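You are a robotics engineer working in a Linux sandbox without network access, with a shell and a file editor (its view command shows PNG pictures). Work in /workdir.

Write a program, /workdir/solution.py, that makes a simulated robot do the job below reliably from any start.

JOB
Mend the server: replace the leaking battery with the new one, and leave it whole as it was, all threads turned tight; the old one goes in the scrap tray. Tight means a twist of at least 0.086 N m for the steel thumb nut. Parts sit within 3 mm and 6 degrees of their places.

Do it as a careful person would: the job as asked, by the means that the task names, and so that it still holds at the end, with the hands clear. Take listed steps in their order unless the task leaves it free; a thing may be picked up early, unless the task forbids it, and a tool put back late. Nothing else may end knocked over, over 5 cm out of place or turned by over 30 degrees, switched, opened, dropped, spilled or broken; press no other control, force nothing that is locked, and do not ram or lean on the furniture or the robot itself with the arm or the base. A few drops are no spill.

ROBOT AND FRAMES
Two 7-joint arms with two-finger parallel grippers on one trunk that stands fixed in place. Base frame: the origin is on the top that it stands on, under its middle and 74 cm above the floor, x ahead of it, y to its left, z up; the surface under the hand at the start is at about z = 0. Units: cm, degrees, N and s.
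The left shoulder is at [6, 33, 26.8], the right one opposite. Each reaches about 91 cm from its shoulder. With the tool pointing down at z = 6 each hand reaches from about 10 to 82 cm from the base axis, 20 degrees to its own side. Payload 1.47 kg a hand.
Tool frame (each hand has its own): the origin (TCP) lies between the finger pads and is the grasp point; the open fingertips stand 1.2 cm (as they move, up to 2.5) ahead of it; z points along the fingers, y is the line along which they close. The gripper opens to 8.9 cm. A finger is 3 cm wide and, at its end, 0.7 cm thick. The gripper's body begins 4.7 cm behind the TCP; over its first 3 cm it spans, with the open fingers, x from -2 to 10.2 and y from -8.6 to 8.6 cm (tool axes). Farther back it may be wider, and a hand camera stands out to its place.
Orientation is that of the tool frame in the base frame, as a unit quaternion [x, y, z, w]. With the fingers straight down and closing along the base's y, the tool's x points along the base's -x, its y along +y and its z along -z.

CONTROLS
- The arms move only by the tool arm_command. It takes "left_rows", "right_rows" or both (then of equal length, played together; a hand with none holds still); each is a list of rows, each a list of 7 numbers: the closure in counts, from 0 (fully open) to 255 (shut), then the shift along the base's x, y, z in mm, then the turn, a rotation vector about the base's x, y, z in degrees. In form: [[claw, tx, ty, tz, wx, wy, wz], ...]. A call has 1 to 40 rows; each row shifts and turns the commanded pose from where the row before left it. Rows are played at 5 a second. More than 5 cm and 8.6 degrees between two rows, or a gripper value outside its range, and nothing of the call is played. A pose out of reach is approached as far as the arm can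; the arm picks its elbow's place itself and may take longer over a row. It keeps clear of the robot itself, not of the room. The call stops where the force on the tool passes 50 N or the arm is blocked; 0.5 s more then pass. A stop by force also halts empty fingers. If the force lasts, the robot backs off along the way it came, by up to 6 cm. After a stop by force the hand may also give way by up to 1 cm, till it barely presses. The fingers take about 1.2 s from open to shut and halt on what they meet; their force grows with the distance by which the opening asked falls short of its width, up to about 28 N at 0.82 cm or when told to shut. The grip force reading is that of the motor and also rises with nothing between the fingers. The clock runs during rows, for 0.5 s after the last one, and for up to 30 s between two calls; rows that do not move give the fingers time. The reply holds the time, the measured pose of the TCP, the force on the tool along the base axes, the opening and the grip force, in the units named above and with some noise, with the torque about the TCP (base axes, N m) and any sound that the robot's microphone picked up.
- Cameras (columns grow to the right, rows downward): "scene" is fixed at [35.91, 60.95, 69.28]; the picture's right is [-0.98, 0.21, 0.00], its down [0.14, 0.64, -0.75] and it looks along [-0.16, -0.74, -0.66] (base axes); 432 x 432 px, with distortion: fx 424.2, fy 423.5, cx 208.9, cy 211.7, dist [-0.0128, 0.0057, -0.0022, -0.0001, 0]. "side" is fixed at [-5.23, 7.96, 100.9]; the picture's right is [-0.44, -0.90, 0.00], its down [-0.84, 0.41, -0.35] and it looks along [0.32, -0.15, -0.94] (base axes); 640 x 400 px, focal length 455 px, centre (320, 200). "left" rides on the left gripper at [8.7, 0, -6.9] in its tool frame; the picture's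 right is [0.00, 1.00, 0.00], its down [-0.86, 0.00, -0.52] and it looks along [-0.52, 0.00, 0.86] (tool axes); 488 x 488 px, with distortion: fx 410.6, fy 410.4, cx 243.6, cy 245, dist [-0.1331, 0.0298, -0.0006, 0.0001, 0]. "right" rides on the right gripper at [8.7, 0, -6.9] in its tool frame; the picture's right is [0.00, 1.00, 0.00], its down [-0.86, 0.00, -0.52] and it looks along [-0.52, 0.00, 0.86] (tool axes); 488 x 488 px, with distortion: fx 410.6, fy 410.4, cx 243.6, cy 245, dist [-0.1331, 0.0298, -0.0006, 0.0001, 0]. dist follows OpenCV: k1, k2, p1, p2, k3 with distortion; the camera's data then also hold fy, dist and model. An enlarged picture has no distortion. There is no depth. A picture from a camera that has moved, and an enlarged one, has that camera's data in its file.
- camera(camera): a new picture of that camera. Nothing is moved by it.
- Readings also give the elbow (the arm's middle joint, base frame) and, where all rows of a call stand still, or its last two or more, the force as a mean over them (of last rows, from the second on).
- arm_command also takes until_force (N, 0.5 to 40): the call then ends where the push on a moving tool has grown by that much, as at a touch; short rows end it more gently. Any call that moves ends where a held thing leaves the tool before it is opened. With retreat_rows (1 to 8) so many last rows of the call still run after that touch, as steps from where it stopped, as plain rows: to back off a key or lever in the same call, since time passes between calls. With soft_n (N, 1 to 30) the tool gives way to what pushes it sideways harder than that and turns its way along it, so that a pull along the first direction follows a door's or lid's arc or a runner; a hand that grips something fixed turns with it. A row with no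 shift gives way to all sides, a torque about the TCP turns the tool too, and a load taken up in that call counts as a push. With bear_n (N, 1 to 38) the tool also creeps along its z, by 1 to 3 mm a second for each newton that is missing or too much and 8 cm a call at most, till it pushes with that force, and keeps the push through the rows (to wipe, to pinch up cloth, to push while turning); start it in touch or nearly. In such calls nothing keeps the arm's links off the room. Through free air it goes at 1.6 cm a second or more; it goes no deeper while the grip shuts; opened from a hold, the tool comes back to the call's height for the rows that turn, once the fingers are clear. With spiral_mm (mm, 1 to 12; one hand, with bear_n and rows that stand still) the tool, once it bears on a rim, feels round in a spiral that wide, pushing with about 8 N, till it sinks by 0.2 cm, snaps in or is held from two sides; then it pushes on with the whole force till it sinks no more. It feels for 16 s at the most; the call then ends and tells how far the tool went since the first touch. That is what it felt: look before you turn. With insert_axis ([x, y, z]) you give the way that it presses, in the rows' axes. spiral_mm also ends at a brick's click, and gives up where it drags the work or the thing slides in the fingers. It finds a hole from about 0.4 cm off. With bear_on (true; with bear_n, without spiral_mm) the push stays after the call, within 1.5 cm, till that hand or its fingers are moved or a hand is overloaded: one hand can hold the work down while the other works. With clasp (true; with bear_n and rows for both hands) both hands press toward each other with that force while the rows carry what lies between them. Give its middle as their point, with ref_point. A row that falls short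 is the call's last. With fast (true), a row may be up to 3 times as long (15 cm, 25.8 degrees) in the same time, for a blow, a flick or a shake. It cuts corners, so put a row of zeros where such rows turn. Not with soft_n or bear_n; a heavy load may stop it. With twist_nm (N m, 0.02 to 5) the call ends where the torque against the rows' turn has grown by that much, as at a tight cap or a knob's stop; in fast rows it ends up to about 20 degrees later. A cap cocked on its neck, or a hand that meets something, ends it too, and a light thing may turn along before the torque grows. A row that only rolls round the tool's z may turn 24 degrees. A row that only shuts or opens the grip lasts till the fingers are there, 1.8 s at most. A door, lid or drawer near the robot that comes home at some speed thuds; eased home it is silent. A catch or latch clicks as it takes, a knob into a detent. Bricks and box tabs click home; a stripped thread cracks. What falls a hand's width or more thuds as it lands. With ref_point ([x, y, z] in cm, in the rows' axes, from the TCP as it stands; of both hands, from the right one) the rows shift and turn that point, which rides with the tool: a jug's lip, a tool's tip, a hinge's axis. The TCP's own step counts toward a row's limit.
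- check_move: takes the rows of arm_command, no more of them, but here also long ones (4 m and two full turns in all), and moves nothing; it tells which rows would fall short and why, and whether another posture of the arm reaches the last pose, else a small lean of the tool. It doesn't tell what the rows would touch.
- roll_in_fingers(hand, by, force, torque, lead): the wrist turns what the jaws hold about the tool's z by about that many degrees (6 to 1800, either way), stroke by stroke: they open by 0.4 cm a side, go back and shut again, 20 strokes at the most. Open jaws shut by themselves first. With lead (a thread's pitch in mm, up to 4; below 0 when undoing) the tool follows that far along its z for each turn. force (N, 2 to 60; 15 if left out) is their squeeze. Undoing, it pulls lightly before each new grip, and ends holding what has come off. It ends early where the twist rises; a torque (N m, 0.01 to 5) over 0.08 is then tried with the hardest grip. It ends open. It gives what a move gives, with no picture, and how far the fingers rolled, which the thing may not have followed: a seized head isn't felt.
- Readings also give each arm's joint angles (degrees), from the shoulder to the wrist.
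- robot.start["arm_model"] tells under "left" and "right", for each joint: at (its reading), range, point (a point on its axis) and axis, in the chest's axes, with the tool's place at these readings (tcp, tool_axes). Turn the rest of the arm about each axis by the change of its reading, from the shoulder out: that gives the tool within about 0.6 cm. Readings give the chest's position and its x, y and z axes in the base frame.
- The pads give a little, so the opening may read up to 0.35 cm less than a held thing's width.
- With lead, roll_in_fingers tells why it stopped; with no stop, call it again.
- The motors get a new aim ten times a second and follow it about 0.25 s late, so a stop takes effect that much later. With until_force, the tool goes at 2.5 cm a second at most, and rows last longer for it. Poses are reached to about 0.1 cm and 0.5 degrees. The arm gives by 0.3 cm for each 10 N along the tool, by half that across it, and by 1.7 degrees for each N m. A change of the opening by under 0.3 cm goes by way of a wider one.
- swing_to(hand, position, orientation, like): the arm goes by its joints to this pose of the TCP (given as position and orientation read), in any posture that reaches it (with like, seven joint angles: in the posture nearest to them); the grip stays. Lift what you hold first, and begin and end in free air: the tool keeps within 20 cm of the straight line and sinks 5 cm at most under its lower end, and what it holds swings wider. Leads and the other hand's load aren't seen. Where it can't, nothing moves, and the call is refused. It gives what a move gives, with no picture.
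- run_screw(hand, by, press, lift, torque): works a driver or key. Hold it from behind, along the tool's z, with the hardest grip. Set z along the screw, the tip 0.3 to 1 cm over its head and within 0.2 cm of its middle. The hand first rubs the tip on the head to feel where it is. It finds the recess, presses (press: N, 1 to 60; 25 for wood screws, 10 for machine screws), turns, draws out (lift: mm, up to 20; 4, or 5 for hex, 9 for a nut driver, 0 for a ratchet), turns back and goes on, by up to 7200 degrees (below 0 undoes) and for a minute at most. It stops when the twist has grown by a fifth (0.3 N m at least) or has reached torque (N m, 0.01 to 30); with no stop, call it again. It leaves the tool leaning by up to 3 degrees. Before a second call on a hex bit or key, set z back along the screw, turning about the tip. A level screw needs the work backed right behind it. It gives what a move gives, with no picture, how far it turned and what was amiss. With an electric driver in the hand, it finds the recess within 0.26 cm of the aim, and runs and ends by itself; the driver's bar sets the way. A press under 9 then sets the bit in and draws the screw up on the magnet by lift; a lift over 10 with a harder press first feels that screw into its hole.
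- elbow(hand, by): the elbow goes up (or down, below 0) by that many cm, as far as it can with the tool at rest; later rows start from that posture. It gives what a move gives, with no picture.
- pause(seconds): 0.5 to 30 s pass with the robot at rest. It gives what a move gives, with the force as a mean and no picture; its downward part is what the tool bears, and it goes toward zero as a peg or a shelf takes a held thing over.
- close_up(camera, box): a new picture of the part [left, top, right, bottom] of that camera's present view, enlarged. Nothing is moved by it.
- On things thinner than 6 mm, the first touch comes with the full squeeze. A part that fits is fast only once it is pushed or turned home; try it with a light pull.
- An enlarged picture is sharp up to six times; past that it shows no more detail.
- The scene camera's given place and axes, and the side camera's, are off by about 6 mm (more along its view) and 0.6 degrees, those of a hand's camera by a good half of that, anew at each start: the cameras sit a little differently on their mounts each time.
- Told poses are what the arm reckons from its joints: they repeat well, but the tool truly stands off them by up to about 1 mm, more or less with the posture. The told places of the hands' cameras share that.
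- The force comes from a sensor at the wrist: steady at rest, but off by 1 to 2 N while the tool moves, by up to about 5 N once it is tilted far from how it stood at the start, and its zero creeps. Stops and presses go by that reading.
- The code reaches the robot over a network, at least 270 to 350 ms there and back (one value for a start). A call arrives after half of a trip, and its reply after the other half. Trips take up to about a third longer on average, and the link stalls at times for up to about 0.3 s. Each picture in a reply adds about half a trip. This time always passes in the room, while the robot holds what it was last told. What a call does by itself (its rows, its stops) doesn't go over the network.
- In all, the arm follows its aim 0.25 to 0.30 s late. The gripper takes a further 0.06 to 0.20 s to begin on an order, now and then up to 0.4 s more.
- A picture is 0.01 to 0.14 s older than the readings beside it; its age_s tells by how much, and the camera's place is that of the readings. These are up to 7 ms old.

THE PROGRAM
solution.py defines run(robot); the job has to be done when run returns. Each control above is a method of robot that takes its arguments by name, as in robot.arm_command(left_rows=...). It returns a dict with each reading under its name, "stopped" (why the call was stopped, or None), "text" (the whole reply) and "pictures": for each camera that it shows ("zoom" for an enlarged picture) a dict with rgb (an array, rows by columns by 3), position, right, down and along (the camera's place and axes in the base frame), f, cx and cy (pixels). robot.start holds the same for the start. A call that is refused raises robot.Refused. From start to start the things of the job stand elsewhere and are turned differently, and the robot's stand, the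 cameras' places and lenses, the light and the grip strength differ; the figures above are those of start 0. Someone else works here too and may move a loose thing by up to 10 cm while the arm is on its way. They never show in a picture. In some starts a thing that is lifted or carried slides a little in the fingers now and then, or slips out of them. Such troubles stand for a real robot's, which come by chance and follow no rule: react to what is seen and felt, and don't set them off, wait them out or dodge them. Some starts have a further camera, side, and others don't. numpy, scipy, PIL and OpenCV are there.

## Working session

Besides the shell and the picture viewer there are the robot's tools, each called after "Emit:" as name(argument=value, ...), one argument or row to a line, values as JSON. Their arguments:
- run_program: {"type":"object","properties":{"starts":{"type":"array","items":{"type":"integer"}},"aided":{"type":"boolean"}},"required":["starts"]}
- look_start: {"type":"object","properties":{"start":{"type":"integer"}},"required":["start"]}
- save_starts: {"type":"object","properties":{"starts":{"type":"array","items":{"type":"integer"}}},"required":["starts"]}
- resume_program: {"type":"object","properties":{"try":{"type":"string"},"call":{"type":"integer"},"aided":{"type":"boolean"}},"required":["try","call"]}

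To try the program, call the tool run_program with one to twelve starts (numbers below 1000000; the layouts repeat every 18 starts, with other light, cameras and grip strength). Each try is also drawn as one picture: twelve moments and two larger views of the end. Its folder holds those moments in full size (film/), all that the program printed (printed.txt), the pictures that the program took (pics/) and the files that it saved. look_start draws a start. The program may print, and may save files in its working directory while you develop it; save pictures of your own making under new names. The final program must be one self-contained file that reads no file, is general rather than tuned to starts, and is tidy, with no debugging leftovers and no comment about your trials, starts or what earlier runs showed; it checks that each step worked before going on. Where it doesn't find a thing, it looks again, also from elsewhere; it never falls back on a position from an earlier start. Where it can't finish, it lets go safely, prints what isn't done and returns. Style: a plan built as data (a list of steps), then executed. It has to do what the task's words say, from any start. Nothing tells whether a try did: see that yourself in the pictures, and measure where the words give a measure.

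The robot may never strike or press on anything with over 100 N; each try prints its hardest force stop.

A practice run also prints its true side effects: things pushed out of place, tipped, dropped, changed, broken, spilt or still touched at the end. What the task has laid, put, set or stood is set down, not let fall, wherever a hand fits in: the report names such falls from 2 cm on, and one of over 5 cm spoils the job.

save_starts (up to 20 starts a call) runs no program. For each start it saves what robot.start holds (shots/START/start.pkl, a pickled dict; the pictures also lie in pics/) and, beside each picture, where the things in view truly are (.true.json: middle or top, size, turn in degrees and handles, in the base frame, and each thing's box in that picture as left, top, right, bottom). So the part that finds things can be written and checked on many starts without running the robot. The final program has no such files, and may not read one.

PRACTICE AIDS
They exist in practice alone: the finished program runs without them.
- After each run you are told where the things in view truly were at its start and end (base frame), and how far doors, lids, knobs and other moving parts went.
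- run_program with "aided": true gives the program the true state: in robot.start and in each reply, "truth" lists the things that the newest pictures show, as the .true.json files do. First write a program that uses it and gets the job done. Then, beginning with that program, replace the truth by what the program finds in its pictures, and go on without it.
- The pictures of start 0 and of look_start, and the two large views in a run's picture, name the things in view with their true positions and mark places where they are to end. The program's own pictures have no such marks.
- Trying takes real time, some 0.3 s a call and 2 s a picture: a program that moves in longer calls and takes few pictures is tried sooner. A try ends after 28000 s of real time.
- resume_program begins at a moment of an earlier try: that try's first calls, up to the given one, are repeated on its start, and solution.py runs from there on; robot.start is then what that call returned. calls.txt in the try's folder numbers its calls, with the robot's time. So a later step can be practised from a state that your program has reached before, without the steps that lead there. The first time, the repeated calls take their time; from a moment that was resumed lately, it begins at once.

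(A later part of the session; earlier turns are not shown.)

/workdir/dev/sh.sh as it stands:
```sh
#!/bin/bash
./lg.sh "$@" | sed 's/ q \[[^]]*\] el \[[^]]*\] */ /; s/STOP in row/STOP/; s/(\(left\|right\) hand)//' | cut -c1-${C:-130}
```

Emit:
run_program(
  starts=[18,19,22,23,47,30,33,35,20,21,7,10],
  aided=true,
)

```text
start 18: the program ran to its end; ended at 1172 s after 633 calls; force stops 0; side effects: none; picture: runs/020_start18/film.png
truly, at the start (base frame, cm): server base middle [16.5, -2.4, 4.4], turned -122.0 degrees; new battery middle [34.8, -3.1, 1.0], turned 162.0 degrees; main board middle [16.5, -2.4, 4.9], turned -122.0 degrees; server cover middle [16.5, -2.4, 5.7], turned -122.0 degrees; steel thumb nut middle [19.4, 2.3, 8.5], turned -122.0 degrees; steel thumb nut middle [13.6, -7.1, 8.5], turned -122.0 degrees; scrap tray top [27.4, -28.9, 0.3], turned -9.0 degrees; server leaflet middle [60.4, 0.4, 13.3], turned -95.0 degrees; scrap tray middle [27.4, -28.9, 1.5], turned -9.0 degrees
truly, at the end (base frame, cm): server base middle [16.8, -2.4, 4.4], turned -122.0 degrees; new battery middle [16.8, -2.4, 2.0], turned -122.0 degrees; main board middle [16.8, -2.4, 4.9], turned -122.0 degrees; server cover middle [16.8, -2.5, 5.7], turned -122.0 degrees; steel thumb nut middle [19.7, 2.3, 8.5], turned 14.0 degrees; steel thumb nut middle [13.8, -7.0, 8.5], turned 91.0 degrees; leaking battery middle [27.4, -29.1, 1.4], turned -7.0 degrees; scrap tray top [27.4, -28.9, 0.3], turned -9.0 degrees; server leaflet middle [60.4, 0.4, 13.3], turned -95.0 degrees
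The server is mended.
setbacks: ['#365 the main board is not where it was'] cpu 18 wall 1419

start 19: the program ran to its end; ended at 1411 s after 806 calls; force stops 0; side effects: pc nut0 is still touched; picture: runs/020_start19/film.png
truly, at the start (base frame, cm): server base middle [30.1, 20.5, 4.4], turned -127.0 degrees; new battery middle [18.3, 11.0, 1.0], turned -60.0 degrees; server cover middle [30.1, 20.5, 5.7], turned -127.0 degrees; steel thumb nut middle [33.4, 24.9, 8.5], turned -127.0 degrees; steel thumb nut middle [26.8, 16.1, 8.5], turned -127.0 degrees; scrap tray top [16.5, -12.4, 0.3], turned 36.0 degrees; coffee mug middle [47.1, 57.0, 4.8], turned 168.0 degrees; server leaflet middle [54.8, 25.2, 13.3], turned -89.0 degrees; scrap tray middle [16.5, -12.4, 1.5], turned 36.0 degrees; pen pot middle [71.5, 58.0, 4.9], turned -90.0 degrees
truly, at the end (base frame, cm): server base middle [30.1, 20.7, 4.4], turned -125.0 degrees; new battery middle [30.0, 20.7, 2.0], turned -125.0 degrees; server cover middle [30.2, 20.7, 5.7], turned -125.0 degrees; steel thumb nut middle [30.0, 4.6, 1.1], turned -28.0 degrees; steel thumb nut middle [36.0, 10.7, 0.7], turned -64.0 degrees; leaking battery middle [16.6, -12.4, 1.4], turned 36.0 degrees; scrap tray top [16.5, -12.4, 0.3], turned 36.0 degrees; scrap tray middle [16.5, -12.4, 1.5], turned 36.0 degrees; server leaflet middle [57.3, 25.0, 13.3], turned -84.0 degrees
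Could not clear up: the left nut did not come to rest at the right height.
Stopped: the left nut did not come to rest at the right height. Not done: screw the left nut on tight; screw the right nut on tight; take the hands clear.
setbacks: ['#113 the left nut slipped out of the fingers', '#142 the fingers met something on their way to the left nut', '#155 the fingers met something on their way to the left nut', '#167 the fingers met something on their way to the left nut', '#190 the left nut did not come to rest at the right height', '#397 the new battery lies differently', '#605 the left nut did not come to rest at the right height', '#638 the left nut did not come to rest at the right height', '#670 the left nut did not come to rest at the right height', '#702 the left nut did not come to rest at the right height', '#735 the left nut did not come to rest at the right height', '#767 the left nut did not come to rest at the right height'] cpu 29 wall 1500

start 22: the program ran to its end; ended at 953 s after 512 calls; force stops 0; side effects: none; picture: runs/020_start22/film.png
truly, at the start (base frame, cm): server base middle [26.2, -25.9, 4.4], turned -73.0 degrees; new battery middle [9.4, -18.7, 1.0], turned 9.0 degrees; server cover middle [26.2, -25.9, 5.7], turned -73.0 degrees; steel thumb nut middle [24.6, -20.6, 8.5], turned -73.0 degrees; steel thumb nut middle [27.8, -31.2, 8.5], turned -73.0 degrees; scrap tray top [16.5, -48.8, 0.3], turned -6.0 degrees; server leaflet middle [52.1, -25.7, 13.3], turned -106.0 degrees; scrap tray middle [16.5, -48.8, 1.5], turned -6.0 degrees; box file middle [59.5, -75.0, 18.0], turned -90.0 degrees; coffee mug middle [42.1, 22.0, 4.8], turned 168.0 degrees
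truly, at the end (base frame, cm): server base middle [26.1, -25.9, 4.4], turned -72.0 degrees; new battery middle [26.1, -25.9, 2.0], turned -72.0 degrees; battery clamp middle [26.1, -25.9, 2.4], turned -72.0 degrees; main board middle [16.0, -8.0, 1.1], turned -59.0 degrees; drive board middle [40.1, -4.1, 0.8], turned 60.0 degrees; server cover middle [26.0, 6.0, 4.7], turned 0.0 degrees; steel thumb nut middle [34.0, -16.0, 0.7], turned 120.0 degrees; steel thumb nut middle [25.9, -9.9, 0.7], turned 89.0 degrees; leaking battery middle [16.8, -48.6, 1.4], turned 174.0 degrees; scrap tray top [16.5, -48.8, 0.3], turned -6.0 degrees; coffee mug middle [42.1, 22.0, 4.8], turned 168.0 degrees; server leaflet middle [52.1, -25.7, 13.3], turned -106.0 degrees
Stopped: the battery clamp is not where it was. Not done: put back the battery clamp; put back the main board; put back the drive board; put back the cover; screw the left nut on tight; screw the right nut on tight; take the hands clear.
setbacks: ['#329 the right arm cannot reach there', '#382 the battery clamp slipped out of the fingers', '#403 the battery clamp is not where it was', '#424 the battery clamp is not where it was', '#445 the battery clamp is not where it was', '#466 the battery clamp is not where it was', '#487 the battery clamp is not where it was', '#508 the battery clamp is not where it was'] cpu 21 wall 1014

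start 23: the program ran to its end; ended at 427 s after 308 calls; force stops 0; side effects: none; picture: runs/020_start23/film.png
truly, at the start (base frame, cm): server base middle [11.3, 13.3, 4.4], turned -120.0 degrees; new battery middle [16.1, -8.8, 1.0], turned -55.0 degrees; main board middle [11.3, 13.3, 4.9], turned -120.0 degrees; server cover middle [11.3, 13.3, 5.7], turned -120.0 degrees; steel thumb nut middle [14.0, 18.0, 8.5], turned -120.0 degrees; steel thumb nut middle [8.5, 8.5, 8.5], turned -120.0 degrees; scrap tray top [29.5, 15.3, 0.3], turned 135.0 degrees; server leaflet middle [60.9, 3.2, 13.3], turned -89.0 degrees; coffee mug middle [47.1, 52.0, 4.8], turned 168.0 degrees; scrap tray middle [29.5, 15.3, 1.5], turned 135.0 degrees
truly, at the end (base frame, cm): server base middle [11.3, 13.3, 4.4], turned -120.0 degrees; new battery middle [16.1, -8.8, 1.0], turned -55.0 degrees; main board middle [11.3, 13.3, 4.9], turned -120.0 degrees; server cover middle [11.3, 13.3, 5.7], turned -120.0 degrees; steel thumb nut middle [14.0, 18.0, 8.5], turned -120.0 degrees; steel thumb nut middle [8.5, 8.5, 8.5], turned -120.0 degrees; scrap tray top [29.5, 15.3, 0.3], turned 135.0 degrees; server leaflet middle [60.9, 3.2, 13.3], turned -89.0 degrees; scrap tray middle [29.5, 15.3, 1.5], turned 135.0 degrees
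Stopped: the views of the server do not agree. Not done: unscrew the left nut and lay it aside; unscrew the right nut and lay it aside; lay the cover aside; lay the drive board aside; lay the main board aside; lay the battery clamp aside; put the leaking battery in the scrap tray; put in the new battery; put back the battery clamp; put back the main board; put back the drive board; put back the cover; screw the left nut on tight; screw the right nut on tight; take the hands clear.
setbacks: ['#100 the views of the server do not agree', '#134 the views of the server do not agree', '#168 the views of the server do not agree', '#202 the views of the server do not agree', '#236 the views of the server do not agree', '#270 the views of the server do not agree', '#304 the views of the server do not agree'] cpu 18 wall 425

start 47: the program ran to its end; ended at 564 s after 297 calls; force stops 0; side effects: none; picture: runs/020_start47/film.png
truly, at the start (base frame, cm): server base middle [21.5, -36.3, 4.4], turned -95.0 degrees; new battery middle [9.9, -50.8, 1.0], turned 177.0 degrees; server cover middle [21.5, -36.3, 5.7], turned -95.0 degrees; steel thumb nut middle [22.0, -30.9, 8.5], turned -95.0 degrees; steel thumb nut middle [21.0, -41.8, 8.5], turned -95.0 degrees; scrap tray top [28.7, -56.6, 0.3], turned 9.0 degrees; coffee mug middle [47.1, 7.0, 4.8], turned 168.0 degrees; scrap tray middle [28.7, -56.6, 1.5], turned 9.0 degrees
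truly, at the end (base frame, cm): server base middle [21.5, -36.4, 4.4], turned -94.0 degrees; new battery middle [9.9, -50.8, 1.0], turned 177.0 degrees; battery clamp middle [21.5, -36.4, 2.4], turned -94.0 degrees; main board middle [21.5, -36.4, 4.9], turned -94.0 degrees; drive board middle [34.0, -22.4, 0.8], turned 90.0 degrees; server cover middle [26.0, -6.3, 4.7], turned 0.0 degrees; steel thumb nut middle [24.1, -22.3, 0.7], turned 12.0 degrees; steel thumb nut middle [34.1, -36.4, 0.7], turned 9.0 degrees; scrap tray top [28.7, -56.6, 0.3], turned 9.0 degrees; coffee mug middle [47.1, 7.0, 4.8], turned 168.0 degrees
Stopped: no arm can bring the main board to its place. Not done: lay the main board aside; lay the battery clamp aside; put the leaking battery in the scrap tray; put in the new battery; put back the battery clamp; put back the main board; put back the drive board; put back the cover; screw the left nut on tight; screw the right nut on tight; take the hands clear.
setbacks: ['#281 no arm can bring the main board to its place', '#283 no arm can bring the main board to its place', '#285 no arm can bring the main board to its place', '#287 no arm can bring the main board to its place', '#289 no arm can bring the main board to its place', '#291 no arm can bring the main board to its place', '#293 no arm can bring the main board to its place'] cpu 13 wall 724

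start 30: the program ran to its end; ended at 1236 s after 687 calls; force stops 0; side effects: pc drive is still touched; picture: runs/020_start30/film.png
truly, at the start (base frame, cm): server base middle [12.4, -12.7, 4.4], turned -58.0 degrees; new battery middle [30.4, -22.6, 1.0], turned 76.0 degrees; server cover middle [12.4, -12.7, 5.7], turned -58.0 degrees; steel thumb nut middle [9.5, -8.0, 8.5], turned -58.0 degrees; steel thumb nut middle [15.2, -17.4, 8.5], turned -58.0 degrees; scrap tray top [23.3, -38.4, 0.3], turned -14.0 degrees; server leaflet middle [52.7, -17.1, 13.3], turned -107.0 degrees; box file middle [64.5, -70.0, 18.0], turned -90.0 degrees; scrap tray middle [23.3, -38.4, 1.5], turned -14.0 degrees; coffee mug middle [47.0, 27.0, 4.8], turned 168.0 degrees
truly, at the end (base frame, cm): server base middle [12.4, -12.4, 4.4], turned -57.0 degrees; new battery middle [12.3, -12.4, 2.0], turned -57.0 degrees; battery clamp middle [12.4, -12.4, 2.4], turned -57.0 degrees; main board middle [12.4, -12.4, 4.9], turned -57.0 degrees; drive board middle [12.4, -12.4, 11.6], turned -58.0 degrees; server cover middle [26.1, 13.5, 4.7], turned -30.0 degrees; steel thumb nut middle [22.0, -6.6, 0.7], turned -22.0 degrees; steel thumb nut middle [15.9, -0.5, 0.7], turned 158.0 degrees; leaking battery middle [23.2, -38.5, 1.4], turned -134.0 degrees; scrap tray top [23.3, -38.4, 0.3], turned -14.0 degrees; scrap tray middle [23.3, -38.4, 1.5], turned -14.0 degrees; server leaflet middle [52.7, -17.1, 13.3], turned -107.0 degrees
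Could not clear up: no arm can bring the drive board to its place.
Stopped: no arm can bring the drive board to its place. Not done: put back the drive board; put back the cover; screw the left nut on tight; screw the right nut on tight; take the hands clear.
setbacks: ['#274 the drive board did not come to rest at the right height', '#366 the new battery is not where it was', '#511 the drive board did not come to rest at the right height', '#542 the drive board did not come to rest at the right height', '#572 the drive board did not come to rest at the right height', '#604 the drive board did not come to rest at the right height', '#638 the drive board did not come to rest at the right height', '#662 no arm can bring the drive board to its place', '#687 no arm can bring the drive board to its place', '#687 no arm can bring the drive board to its place'] cpu 23 wall 1385

start 33: the program ran to its end; ended at 653 s after 341 calls; force stops 0; side effects: none; picture: runs/020_start33/film.png
truly, at the start (base frame, cm): server base middle [22.8, -21.6, 4.4], turned -77.0 degrees; new battery middle [21.1, -37.0, 1.0], turned -16.0 degrees; server cover middle [22.8, -21.6, 5.7], turned -77.0 degrees; steel thumb nut middle [21.6, -16.2, 8.5], turned -77.0 degrees; steel thumb nut middle [24.0, -26.9, 8.5], turned -77.0 degrees; server leaflet middle [48.4, -19.3, 13.3], turned -102.0 degrees; coffee mug middle [47.0, 17.0, 4.8], turned 168.0 degrees
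truly, at the end (base frame, cm): server base middle [22.8, -21.6, 4.4], turned -77.0 degrees; new battery middle [21.1, -37.0, 1.0], turned -16.0 degrees; battery clamp middle [31.9, -21.8, 1.4], turned -90.0 degrees; main board middle [31.9, 0.3, 1.1], turned -180.0 degrees; drive board middle [16.0, -5.5, 0.8], turned -120.0 degrees; server cover middle [26.0, 10.3, 4.7], turned 0.0 degrees; steel thumb nut middle [32.1, -11.7, 0.7], turned 147.0 degrees; steel thumb nut middle [24.0, -7.6, 0.7], turned 149.0 degrees; leaking battery middle [14.8, -51.9, 1.4], turned 152.0 degrees; server leaflet middle [48.4, -19.3, 13.3], turned -102.0 degrees; coffee mug middle [47.0, 17.0, 4.8], turned 168.0 degrees
Stopped: no arm can bring the new battery to its place. Not done: put in the new battery; put back the battery clamp; put back the main board; put back the drive board; put back the cover; screw the left nut on tight; screw the right nut on tight; take the hands clear.
setbacks: ['#325 no arm can bring the new battery to its place', '#327 no arm can bring the new battery to its place', '#329 no arm can bring the new battery to its place', '#331 no arm can bring the new battery to its place', '#333 no arm can bring the new battery to its place', '#335 no arm can bring the new battery to its place', '#337 no arm can bring the new battery to its place'] cpu 16 wall 774

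start 35: the program ran to its end; ended at 1284 s after 674 calls; force stops 0; side effects: none; picture: runs/020_start35/film.png
truly, at the start (base frame, cm): server base middle [24.7, 24.0, 4.4], turned -63.0 degrees; new battery middle [30.0, 3.0, 1.0], turned 116.0 degrees; server cover middle [24.7, 24.0, 5.7], turned -63.0 degrees; steel thumb nut middle [22.1, 28.9, 8.5], turned -63.0 degrees; steel thumb nut middle [27.2, 19.1, 8.5], turned -63.0 degrees; scrap tray top [18.2, -14.8, 0.3], turned -36.0 degrees; coffee mug middle [47.1, 57.0, 4.8], turned 168.0 degrees; server leaflet middle [61.4, 19.2, 13.3], turned -93.0 degrees; pen pot middle [71.5, 58.0, 4.9], turned -90.0 degrees; scrap tray middle [18.2, -14.8, 1.5], turned -36.0 degrees
truly, at the end (base frame, cm): server base middle [24.5, 24.1, 4.4], turned -65.0 degrees; new battery middle [24.5, 24.1, 2.0], turned -65.0 degrees; main board middle [24.5, 24.1, 4.9], turned -65.0 degrees; server cover middle [24.5, 24.1, 5.7], turned -65.0 degrees; steel thumb nut middle [22.2, 29.1, 8.5], turned 35.0 degrees; steel thumb nut middle [26.8, 19.1, 8.5], turned 153.0 degrees; leaking battery middle [18.1, -14.9, 1.4], turned -36.0 degrees; scrap tray top [18.2, -14.8, 0.3], turned -36.0 degrees; scrap tray middle [18.2, -14.8, 1.5], turned -36.0 degrees; server leaflet middle [61.4, 19.2, 13.3], turned -93.0 degrees
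The server is mended.
setbacks: ['#385 the main board is not where it was'] cpu 20 wall 1545

start 20: the program ran to its end; ended at 1220 s after 732 calls; force stops 0; side effects: none; picture: runs/020_start20/film.png
truly, at the start (base frame, cm): server base middle [17.4, 11.0, 4.4], turned -142.0 degrees; new battery middle [30.2, 9.6, 1.0], turned -100.0 degrees; main board middle [17.4, 11.0, 4.9], turned -142.0 degrees; server cover middle [17.4, 11.0, 5.7], turned -142.0 degrees; steel thumb nut middle [21.8, 14.4, 8.5], turned -142.0 degrees; steel thumb nut middle [13.1, 7.6, 8.5], turned -142.0 degrees; leaking battery middle [17.4, 11.0, 2.0], turned -142.0 degrees; scrap tray top [21.4, -26.1, 0.3], turned 31.0 degrees; server leaflet middle [56.4, -4.8, 13.3], turned -83.0 degrees; coffee mug middle [47.1, 47.0, 4.8], turned 168.0 degrees; scrap tray middle [21.4, -26.1, 1.5], turned 31.0 degrees; pen pot middle [71.5, 48.0, 4.9], turned -90.0 degrees
truly, at the end (base frame, cm): server base middle [17.5, 11.0, 4.4], turned -142.0 degrees; new battery middle [30.2, 9.6, 1.0], turned -100.0 degrees; battery clamp middle [17.5, 11.0, 2.4], turned -142.0 degrees; main board middle [17.5, 11.0, 4.9], turned -142.0 degrees; drive board middle [20.6, 4.3, 0.8], turned -138.0 degrees; server cover middle [34.1, 31.2, 4.7], turned -30.0 degrees; steel thumb nut middle [20.1, -0.9, 0.7], turned -65.0 degrees; steel thumb nut middle [28.1, -0.9, 0.7], turned 30.0 degrees; leaking battery middle [17.5, 11.0, 2.0], turned -142.0 degrees; scrap tray top [21.4, -26.1, 0.3], turned 31.0 degrees; server leaflet middle [56.4, -4.8, 13.3], turned -83.0 degrees
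Stopped: the drive board is nowhere to be seen. Not done: lay the drive board aside; lay the main board aside; lay the battery clamp aside; put the leaking battery in the scrap tray; put in the new battery; put back the battery clamp; put back the main board; put back the drive board; put back the cover; screw the left nut on tight; screw the right nut on tight; take the hands clear.
setbacks: ['#212 the drive board slipped out of the fingers', '#298 the drive board is nowhere to be seen', '#384 the drive board is nowhere to be seen', '#470 the drive board is nowhere to be seen', '#556 the drive board is nowhere to be seen', '#642 the drive board is nowhere to be seen', '#728 the drive board is nowhere to be seen'] cpu 25 wall 1281

start 21: the program ran to its end; ended at 1094 s after 604 calls; force stops 0; side effects: none; picture: runs/020_start21/film.png
truly, at the start (base frame, cm): server base middle [31.1, 16.3, 4.4], turned -110.0 degrees; new battery middle [29.2, 1.0, 1.0], turned -53.0 degrees; main board middle [31.1, 16.3, 4.9], turned -110.0 degrees; server cover middle [31.1, 16.3, 5.7], turned -110.0 degrees; steel thumb nut middle [33.0, 21.5, 8.5], turned -110.0 degrees; steel thumb nut middle [29.3, 11.1, 8.5], turned -110.0 degrees; leaking battery middle [31.1, 16.3, 2.0], turned -110.0 degrees; scrap tray top [24.9, -24.7, 0.3], turned 21.0 degrees; coffee mug middle [47.1, 47.0, 4.8], turned 168.0 degrees; server leaflet middle [62.5, -0.3, 13.3], turned -91.0 degrees; scrap tray middle [24.9, -24.7, 1.5], turned 21.0 degrees
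truly, at the end (base frame, cm): server base middle [30.7, 16.2, 4.4], turned -110.0 degrees; new battery middle [30.7, 16.2, 2.0], turned -110.0 degrees; main board middle [30.7, 16.2, 4.9], turned -110.0 degrees; server cover middle [30.7, 16.2, 5.7], turned -110.0 degrees; steel thumb nut middle [32.6, 21.4, 8.5], turned 89.0 degrees; steel thumb nut middle [28.9, 11.0, 8.5], turned 105.0 degrees; leaking battery middle [24.9, -25.0, 1.4], turned 21.0 degrees; scrap tray top [24.9, -24.7, 0.3], turned 21.0 degrees; server leaflet middle [62.5, -0.3, 13.3], turned -91.0 degrees; scrap tray middle [24.9, -24.7, 1.5], turned 21.0 degrees
The server is mended.
setbacks: ['#294 the new battery lies differently'] cpu 17 wall 1424

start 7: the program ran to its end; ended at 1296 s after 702 calls; force stops 0; side effects: none; picture: runs/020_start7/film.png
truly, at the start (base frame, cm): server base middle [27.2, 17.0, 4.4], turned -143.0 degrees; new battery middle [24.7, -2.7, 1.0], turned -42.0 degrees; main board middle [27.2, 17.0, 4.9], turned -143.0 degrees; server cover middle [27.2, 17.0, 5.7], turned -143.0 degrees; steel thumb nut middle [31.5, 20.4, 8.5], turned -143.0 degrees; steel thumb nut middle [22.8, 13.7, 8.5], turned -143.0 degrees; scrap tray top [16.6, -15.8, 0.3], turned 10.0 degrees; coffee mug middle [47.1, 52.0, 4.8], turned 168.0 degrees; server leaflet middle [51.9, 13.0, 13.3], turned -76.0 degrees; pen pot middle [71.5, 53.0, 4.9], turned -90.0 degrees
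truly, at the end (base frame, cm): server base middle [27.4, 17.3, 4.4], turned -144.0 degrees; new battery middle [27.4, 17.2, 2.0], turned -144.0 degrees; main board middle [27.4, 17.3, 4.9], turned -144.0 degrees; server cover middle [27.4, 17.3, 5.7], turned -144.0 degrees; steel thumb nut middle [31.8, 20.5, 8.5], turned 75.0 degrees; steel thumb nut middle [22.9, 14.0, 8.5], turned 65.0 degrees; leaking battery middle [16.7, -15.9, 1.4], turned 8.0 degrees; server leaflet middle [51.9, 13.0, 13.3], turned -76.0 degrees; scrap tray middle [16.6, -15.8, 1.5], turned 10.0 degrees
The server is mended.
setbacks: ['#309 the new battery lies differently', '#369 the new battery does not go into the server', '#438 the main board is not where it was'] cpu 19 wall 1567

start 10: the program ran to its end; ended at 1204 s after 649 calls; force stops 0; side effects: none; picture: runs/020_start10/film.png
truly, at the start (base frame, cm): server base middle [34.4, -20.3, 4.4], turned -11.0 degrees; new battery middle [28.4, -9.9, 1.0], turned 117.0 degrees; server cover middle [34.4, -20.3, 5.7], turned -11.0 degrees; steel thumb nut middle [29.0, -19.3, 8.5], turned -11.0 degrees; steel thumb nut middle [39.8, -21.3, 8.5], turned -11.0 degrees; scrap tray top [24.8, -36.0, 0.3], turned -21.0 degrees; server leaflet middle [56.5, -16.8, 13.3], turned -94.0 degrees; box file middle [64.5, -70.0, 18.0], turned -90.0 degrees; scrap tray middle [24.8, -36.0, 1.5], turned -21.0 degrees
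truly, at the end (base frame, cm): server base middle [34.4, -20.2, 4.4], turned -12.0 degrees; new battery middle [34.4, -20.1, 2.0], turned -12.0 degrees; main board middle [34.4, -20.1, 4.9], turned -12.0 degrees; server cover middle [34.4, -20.1, 5.7], turned -12.0 degrees; steel thumb nut middle [29.0, -19.0, 8.5], turned -169.0 degrees; steel thumb nut middle [39.8, -21.3, 8.5], turned -175.0 degrees; leaking battery middle [24.6, -36.1, 1.4], turned -110.0 degrees; scrap tray top [24.8, -36.0, 0.3], turned -21.0 degrees; server leaflet middle [56.5, -16.8, 13.3], turned -94.0 degrees
The server is mended.
setbacks: [] cpu 18 wall 1512
```

```bash
cd /workdir/dev; cat lg.sh; W=400 C=170 ./sh.sh 020_start19 104 200 'sightings|colour_share' | head -150
```

```text
#!/bin/bash
# lg.sh run from to [pattern to drop]
awk -v a=$2 -v b=$3 '{ if (match($0,/^  #[0-9]+/)) n=substr($1,2)+0; if (n>=a && n<=b) print }' /workdir/runs/$1/log.txt | grep -Ev "${4:-truth}" | sed "s/arm_c //; s/'until_force'/uf/; s/'twist_nm'/tw/; s/, /,/g; s/\['stops so far: [0-9]*'\]//" | cut -c1-${W:-200}
  #104 t197 l 15  <33.42 25.00 10.97 y-166.6 t0.0,-0.1> w 3.02 F [-0.3,0.5,0.1] Tz -0.01 
  #105 t201 l 15  <33.40 25.10 11.07 y133.9 t-0.1,-0.2> w 2.2 F [1.0,3.6,1.1] Tz -0.02 
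  #106 t205 l 15  <33.43 25.02 11.06 y-166.6 t-0.1,-0.1> w 3.1 F [-0.4,0.4,0.4] Tz -0.01 
  #107 t210 l 15  <33.43 25.07 11.11 y133.7 t0.1,-0.2> w 2.2 F [0.1,1.1,0.6] Tz -0.01 
  #108 t214 l 15  <33.38 25.00 11.07 y-166.8 t-0.0,-0.0> w 3.1 F [0.1,0.2,0.6] Tz 0.01 
  #109 t219 l 15  <33.42 25.08 11.11 y133.9 t0.3,-0.4> w 2.09 F [-1.9,2.4,2.4] Tz -0.01 
  #110 t222 l 9 {uf: 2.5} <33.43 25.04 11.84 y133.5 t0.1,-0.3> w 2.09 F [-0.1,0.3,0.1] Tz -0.02 
  #111 t223 l 3  <33.42 25.08 14.82 y133.5 t0.1,-0.3> w 2.09 F [-0.2,0.2,0.2] Tz -0.01 
 = choose left nut -> (0.70 leftN <0.00 -0.00 2.82 y-0.0 t-0.0,0.0> <36.00 10.59 0.00 y-60.0 t0.0,0.0>) 
 > set_down left nut <36.00 10.59 0.00 y-60.0 t0.0,0.0>
 > poise <36.00 10.59 0.00 y-60.0 t0.0,0.0> 2.20
  #113 t228 l 29  <35.16 18.56 18.12 y38.6 t-0.7,0.2> w 0.0 F [0.2,-0.2,2.4] Tz 0.0 STOP 16 : the held thing left the tool; the commanded pose is now the measured one ['h
!! SETBACK the left nut slipped out of the fingers
 > recover
  #114 t229 l 1  <35.01 18.67 17.89 y38.9 t-0.4,0.1> w 1.01 F [-0.2,0.1,0.7] Tz 0.0 
  #115 t230 l 1  <35.02 18.67 19.96 y38.9 t-0.5,0.1> w 1.01 F [-0.4,0.3,0.3] Tz -0.01 
 > find left nut
 > adopt leftN
  #118 t240 l 33  <28.01 18.66 26.82 y-179.5 t-0.1,0.5> w 8.86 F [-0.1,0.1,0.4] Tz 0.0 
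  #119 truth [('servbase',[30.2,20.6,4.4],-126.0,0),('newbatt',[18.3,11.0,1.0],-60.0,0),('servcove',[30.2,20.6,5.7],-126.0,0),('thumnut',[44.3,11.6,1.0],-144.0,90),('thum
  #122 t246 l 19  <36.79 11.86 26.81 y-74.8 t-0.3,-0.2> w 8.86 F [-0.4,0.1,0.4] Tz 0.0 
  #123 truth [('servbase',[30.2,20.6,4.4],-126.0,0),('newbatt',[18.3,11.0,1.0],-60.0,0),('servcove',[30.2,20.6,5.7],-126.0,0),('thumnut',[44.3,11.6,1.0],-144.0,90),('thum
  #126 t252 l 16  <41.72 20.42 26.77 y14.9 t0.3,-0.2> w 8.86 F [-0.2,0.0,0.4] Tz -0.01 
  #127 truth [('servbase',[30.2,20.6,4.4],-126.0,0),('newbatt',[18.3,11.0,1.0],-60.0,0),('servcove',[30.2,20.6,5.7],-126.0,0),('thumnut',[44.3,11.6,1.0],-144.0,90),('thum
  #130 t257 l 18  <31.55 24.69 26.82 y120.3 t0.1,0.2> w 8.86 F [-0.1,0.0,0.5] Tz -0.01 
  #131 truth [('servbase',[30.2,20.6,4.4],-126.0,0),('newbatt',[18.3,11.0,1.0],-60.0,0),('servcove',[30.2,20.6,5.7],-126.0,0),('thumnut',[44.3,11.6,1.0],-144.0,90),('thum
 = fit v123 P4 <44.70 11.83 0.00 y0.0 t0.0,0.0> -> (<44.71 11.68 -0.00 y0.1 t0.0,0.0> 0.53) 
 = fit v127 P4 <44.40 11.82 0.00 y0.0 t0.0,0.0> -> (<44.57 11.78 -0.00 y0.3 t-0.0,-0.0> 0.53) 
 = fit v119 P4 <45.00 12.00 0.00 y0.0 t0.0,0.0> -> (<44.87 11.97 -0.00 y0.2 t0.0,0.0> 0.37) 
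 = fit v123 P4 <44.52 11.74 0.00 y0.0 t0.0,0.0> -> (<44.71 11.68 -0.00 y0.1 t0.0,0.0> 0.52) 
 = fit v127 P4 <44.51 11.80 0.00 y0.0 t0.0,0.0> -> (<44.56 11.78 -0.00 y0.3 t-0.0,-0.0> 0.54) 
 = fit v119 P4 <44.82 12.02 0.00 y0.0 t0.0,0.0> -> (<44.90 11.93 -0.00 y-0.0 t0.0,0.0> 0.37) 
 = fit v127 P4 <46.52 32.54 0.00 y0.0 t0.0,0.0> -> (<46.58 32.56 -0.00 y-0.5 t-0.0,-0.0> 0.45) 
 = fit v131 P4 <47.24 32.78 0.00 y0.0 t0.0,0.0> -> (<47.23 32.76 0.00 y-0.0 t-0.0,0.0> 0.26) 
 = fit v123 P4 <47.08 34.61 0.00 y0.0 t0.0,0.0> -> (<47.13 34.86 0.00 y-0.1 t-0.0,0.0> 0.30) 
 = fit v127 P4 <46.51 15.87 0.00 y0.0 t0.0,0.0> -> (<46.32 15.85 0.00 y0.0 t0.0,0.0> 0.23) 
 = fit v123 P4 <46.84 15.59 0.00 y0.0 t0.0,0.0> -> (<46.80 15.68 0.00 y0.1 t-0.0,-0.0> 0.19) 
 = fit v131 P4 <45.55 14.20 0.00 y0.0 t0.0,0.0> -> (<45.77 14.09 0.00 y-0.1 t0.0,0.0> 0.36) 
 = choose left nut -> (41.70 leftN <0.00 0.00 2.82 y0.0 t-0.0,-0.0> <36.00 10.59 0.00 y-60.0 t0.0,0.0>) (1.7s)
 > adopt leftN
 > calibrate left nut
 > inspect left nut <44.56 11.78 2.82 y0.3 t-0.0,-0.0>
  #133 t265 l 19  <44.38 11.86 24.78 y0.7 t0.2,-0.3> w 8.86 F [-0.4,0.2,0.6] Tz 0.0 
  #134 truth [('servbase',[30.2,20.6,4.4],-126.0,0),('newbatt',[18.3,11.0,1.0],-60.0,0),('servcove',[30.2,20.6,5.7],-126.0,0),('thumnut',[44.3,11.6,1.0],-144.0,90),('thum
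 = fit v134 P4 <44.28 11.78 0.00 y0.3 t0.0,0.0> -> (<44.47 11.79 0.00 y0.4 t-0.0,-0.0> 0.56) 
 > grasp left nut <44.47 11.79 2.82 y0.4 t-0.0,-0.0>
  #136 t269 l 5  <44.30 11.91 24.56 y0.7 t0.2,-0.3> w 3.56 F [-0.3,0.4,0.5] Tz -0.01 
  #138 t273 l 15  <44.23 11.90 4.15 y0.6 t-0.9,-0.5> w 3.56 F [-1.8,0.1,3.3] Tz -0.01 
  #139 t275 l 2  <44.42 11.84 4.23 y0.6 t0.5,-0.1> w 3.56 F [-1.1,0.1,1.7] Tz -0.02 
  #140 t276 l 2  <44.42 11.86 4.23 y0.6 t0.5,-0.1> w 3.56 F [-0.4,0.3,0.8] Tz 0.01 
  #141 t277 l 1  <44.42 11.85 4.24 y0.6 t0.5,-0.1> w 3.56 F [-0.5,0.3,1.0] Tz 0.0 
  #142 t279 l 4 {uf: 6.0} <44.50 11.74 3.86 y0.6 t-0.0,0.1> w 3.56 F [0.0,0.1,0.9] Tz -0.01 STOP 4 : the force on the tool changed by as much as was asked; the commanded 
!! SETBACK the fingers met something on their way to the left nut
 > recover
  #143 t280 l 1  <44.40 11.82 3.92 y0.7 t0.1,0.1> w 4.46 F [-0.2,0.0,0.7] Tz -0.01 
  #144 t282 l 6  <44.37 11.84 24.89 y0.2 t0.1,0.0> w 4.43 F [-0.3,0.2,0.9] Tz 0.0 
 = choose left nut -> (41.70 leftN <0.00 0.00 2.82 y0.0 t-0.0,-0.0> <36.00 10.59 0.00 y-60.0 t0.0,0.0>) (1.7s)
 > adopt leftN
 > calibrate left nut
 > inspect left nut <44.47 11.79 2.82 y0.4 t-0.0,-0.0>
  #146 t287 l 5  <44.42 11.85 24.86 y0.2 t0.2,0.0> w 8.86 F [0.0,0.3,0.7] Tz -0.01 
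  #147 truth [('servbase',[30.2,20.6,4.4],-126.0,0),('newbatt',[18.3,11.0,1.0],-60.0,0),('servcove',[30.2,20.6,5.7],-126.0,0),('thumnut',[44.3,11.6,1.0],-144.0,90),('thum
 = fit v147 P4 <44.47 11.79 0.00 y0.4 t0.0,0.0> -> (<44.50 11.81 0.00 y0.6 t0.0,-0.0> 0.63) 
 > grasp left nut <44.50 11.81 2.82 y0.6 t0.0,-0.0>
  #149 t291 l 5  <44.42 11.85 24.86 y0.2 t0.2,0.0> w 3.6 F [-0.3,0.3,0.8] Tz -0.01 
  #151 t295 l 15  <44.46 11.90 4.44 y0.2 t0.2,0.0> w 3.6 F [-0.2,0.3,0.9] Tz -0.01 
  #152 t297 l 2  <44.47 11.89 4.33 y0.7 t0.2,0.0> w 3.6 F [-0.4,0.3,0.9] Tz -0.01 
  #153 t298 l 2  <44.50 11.75 4.34 y0.7 t0.2,0.0> w 3.6 F [-0.3,0.2,0.8] Tz 0.0 
  #154 t299 l 1  <44.50 11.75 4.34 y0.7 t0.2,0.0> w 3.6 F [-0.1,0.2,0.7] Tz -0.01 
  #155 t301 l 4 {uf: 6.0} <44.49 11.82 3.37 y0.7 t-0.5,-0.2> w 3.6 F [-0.5,0.1,1.4] Tz -0.02 STOP 4 : the force on the tool changed by as much as was asked; the commanded
!! SETBACK the fingers met something on their way to the left nut
 > recover
  #156 t303 l 1  <44.45 11.81 3.33 y0.7 t-0.5,-0.1> w 4.46 F [-1.1,-0.2,1.2] Tz -0.05 
  #157 t305 l 7  <44.45 11.86 24.79 y0.7 t-0.2,-0.0> w 4.46 F [-0.2,0.2,0.9] Tz -0.03 
 = choose left nut -> (41.70 leftN <0.00 0.00 2.82 y0.0 t-0.0,-0.0> <36.00 10.59 0.00 y-60.0 t0.0,0.0>) (1.8s)
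 > adopt leftN
 > calibrate left nut
 > inspect left nut <44.50 11.81 2.82 y0.6 t0.0,-0.0>
  #159 t310 l 5  <44.49 11.85 24.74 y0.7 t0.5,0.1> w 8.86 F [0.0,0.2,0.7] Tz -0.01 
  #160 truth [('servbase',[30.2,20.6,4.4],-126.0,0),('newbatt',[18.3,11.0,1.0],-60.0,0),('servcove',[30.2,20.6,5.7],-126.0,0),('thumnut',[44.3,11.6,1.0],-144.0,90),('thum
 = fit v160 P4 <44.50 11.81 0.00 y0.6 t0.0,0.0> -> (<44.49 11.77 -0.00 y0.7 t0.0,-0.0> 0.56) 
 > grasp left nut <44.49 11.77 2.82 y0.7 t0.0,-0.0>
  #162 t314 l 5  <44.43 11.77 24.73 y0.7 t0.5,0.1> w 3.56 F [0.0,0.2,0.7] Tz -0.01 
  #164 t318 l 15  <44.48 11.82 4.31 y0.7 t0.6,0.1> w 3.56 F [-0.2,0.3,0.5] Tz -0.01 
  #165 t319 l 2  <44.53 11.79 4.35 y0.8 t0.1,0.0> w 3.56 F [0.0,0.1,0.7] Tz -0.01 
  #166 t320 l 1  <44.49 11.76 4.32 y0.7 t0.1,0.0> w 3.56 F [-0.2,0.0,0.8] Tz -0.01 
  #167 t322 l 4 {uf: 6.0} <44.44 11.69 3.28 y0.8 t-0.5,0.2> w 3.56 F [-0.8,-0.3,0.8] Tz -0.02 STOP 4 : the force on the tool changed by as much as was asked; the commande
!! SETBACK the fingers met something on their way to the left nut
 > recover
  #168 t324 l 1  <44.50 11.75 3.27 y0.7 t-0.1,-0.1> w 4.46 F [-0.6,0.0,1.3] Tz -0.02 
  #169 t326 l 7  <44.44 11.76 24.71 y0.8 t-0.0,-0.0> w 4.46 F [-0.2,0.2,0.5] Tz -0.01 
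 = choose left nut -> (41.70 leftN <0.00 0.00 2.82 y0.0 t-0.0,-0.0> <36.00 10.59 0.00 y-60.0 t0.0,0.0>) (1.7s)
 > adopt leftN
 > calibrate left nut
 > inspect left nut <44.49 11.77 2.82 y0.7 t0.0,-0.0>
  #171 t331 l 5  <44.56 11.83 24.82 y0.8 t0.5,-0.3> w 8.78 F [-0.1,0.0,0.7] Tz -0.01 
  #172 truth [('servbase',[30.2,20.6,4.4],-126.0,0),('newbatt',[18.3,11.0,1.0],-60.0,0),('servcove',[30.2,20.6,5.7],-126.0,0),('thumnut',[44.3,11.6,1.0],-144.0,90),('thum
 = fit v172 P4 <44.49 11.77 0.00 y0.7 t0.0,0.0> -> (<44.51 11.79 0.00 y0.4 t0.0,0.0> 0.63) 
 > grasp left nut <44.51 11.79 2.82 y0.4 t0.0,0.0>
  #174 t335 l 5  <44.56 11.83 24.81 y0.3 t0.5,-0.3> w 3.6 F [-0.1,0.0,0.6] Tz -0.01 
  #176 t339 l 15  <44.56 11.88 4.31 y0.3 t0.5,-0.3> w 3.6 F [-0.1,0.1,0.9] Tz -0.01 
  #177 t340 l 2  <44.47 11.77 4.35 y0.3 t0.1,-0.1> w 3.6 F [-0.1,0.2,1.0] Tz 0.0 
  #178 t341 l 1  <44.48 11.78 4.35 y0.3 t0.1,-0.1> w 3.6 F [-0.1,0.2,0.8] Tz -0.01 
  #179 t343 l 4 {uf: 6.0} <44.61 11.71 3.05 y0.2 t-0.9,-0.1> w 3.6 F [-2.3,-0.4,4.2] Tz -0.03 
  #180 t345 l 1  <44.59 11.74 3.03 y0.1 t-0.8,-0.2> w 2.41 F [-2.4,0.5,4.6] Tz 0.03 
  #181 t346 l 2 {uf: 5} <44.55 11.82 3.33 y0.1 t0.1,-0.3> w 2.41 F [-0.4,-0.1,0.6] Tz -0.02 
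 > set_down left nut <36.00 10.59 0.00 y-60.0 t0.0,0.0>
 > poise <36.00 10.59 0.00 y-60.0 t0.0,0.0> 2.20
  #183 t351 l 20  <36.04 10.59 5.03 y-59.9 t-0.0,-0.3> w 2.41 F [-0.1,0.1,0.6] Tz -0.01 
  #184 truth [('servbase',[30.2,20.6,4.4],-126.0,0),('newbatt',[18.3,11.0,1.0],-60.0,0),('servcove',[30.2,20.6,5.7],-126.0,0),('thumnut',[35.8,10.9,3.1],-50.0,91),('thumn
 = fit v184 P4 <35.93 10.80 2.03 y-59.9 t-0.1,-0.4> -> (<35.95 10.81 2.03 y-59.9 t-0.1,-0.4> 0.25) 
 = fit v184 P4 <35.93 10.80 1.19 y-59.9 t-0.1,-0.4> -> (<35.94 10.82 1.19 y-59.9 t-0.1,-0.4> 0.27) 
 = HOLD left nut <-0.08 0.00 3.03 y0.0 t-0.0,-0.0> change [-0.01 -0.02  0.84 -0.   -0.    0.01] None
  #186 t354 l 2  <36.02 10.51 6.08 y-60.4 t-0.0,-0.3> w 2.41 F [-0.4,0.2,0.6] Tz -0.01 
  #187 t355 l 2  <36.02 10.52 6.07 y-60.4 t-0.0,-0.3> w 2.41 F [-0.2,0.1,0.6] Tz -0.02 
  #188 t356 l 2  <36.03 10.51 6.16 y-59.8 t-0.0,-0.3> w 2.41 F [-0.2,0.2,0.6] Tz -0.02 
  #189 t357 l 1  <36.03 10.49 6.04 y-59.9 t0.2,0.1> w 2.41 F [-0.1,0.4,0.4] Tz -0.01 
  #190 t363 l 21 {uf: 3.0} <36.05 10.50 3.04 y-59.9 t0.2,0.1> w 2.41 F [0.0,0.1,1.1] Tz -0.01 STOP 21 : the force on the tool changed by as much as was asked; the command
 = lower <36.00 10.59 0.00 y-60.0 t0.0,0.0> -0.90 -> -0.83 
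!! SETBACK the left nut did not come to rest at the right height
 > recover
  #191 t365 l 5  <36.01 10.52 7.41 y-59.9 t0.2,0.1> w 2.41 F [-0.2,0.0,0.5] Tz -0.01 
 = choose left nut -> (0.88 leftN <0.09 -0.02 3.87 y0.0 t-0.0,-0.0> <34.00 34.59 0.00 y90.0 t0.0,0.0>) 
 > set_down left nut <34.00 34.59 0.00 y90.0 t0.0,0.0>
 > poise <34.00 34.59 0.00 y90.0 t0.0,0.0> 2.20
  #193 t371 l 23  <34.00 34.75 5.82 y89.8 t0.2,-0.1> w 2.2 F [0.1,0.2,0.6] Tz -0.01 
  #194 truth [('servbase',[30.2,20.6,4.4],-126.0,0),('newbatt',[18.3,11.0,1.0],-60.0,0),('servcove',[30.2,20.6,5.7],-126.0,0),('thumnut',[34.0,34.3,3.9],161.0,91),('thumn
 = fit v194 P4 <33.94 34.58 1.94 y89.8 t0.3,-0.1> -> (<33.94 34.58 1.94 y89.8 t0.3,-0.1> 0.16) 
 = fit v194 P4 <33.94 34.58 2.18 y89.8 t0.3,-0.1> -> (<33.96 34.58 2.18 y89.8 t0.3,-0.1> 0.38) 
 = HOLD left nut <-0.09 -0.02 3.87 y0.0 t-0.0,0.0> change [ 0.    0.02 -0.24 -0.    0.   -0.  ] None
  #196 t373 l 2  <34.02 34.74 5.83 y89.8 t0.2,-0.1> w 2.2 F [0.1,0.3,0.4] Tz -0.01 
  #197 t374 l 2  <34.02 34.74 5.83 y89.8 t0.2,-0.1> w 2.2 F [0.1,0.3,0.3] Tz -0.01 
  #198 t376 l 2  <34.02 34.74 5.83 y89.8 t0.2,-0.1> w 2.2 F [-0.1,0.2,0.4] Tz -0.01 
  #199 t377 l 1  <33.93 34.64 5.80 y89.8 t-0.2,0.2> w 2.2 F [-0.1,0.2,0.6] Tz -0.02 
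  #200 t382 l 21 {uf: 3.0} <34.02 34.63 3.05 y89.8 t-0.2,0.2> w 2.2 F [-0.4,0.1,1.3] Tz -0.01 STOP 21 : the force on the tool changed by as much as was asked; the command
 = lower <34.00 34.59 0.00 y90.0 t0.0,0.0> -0.90 -> -0.58 
```

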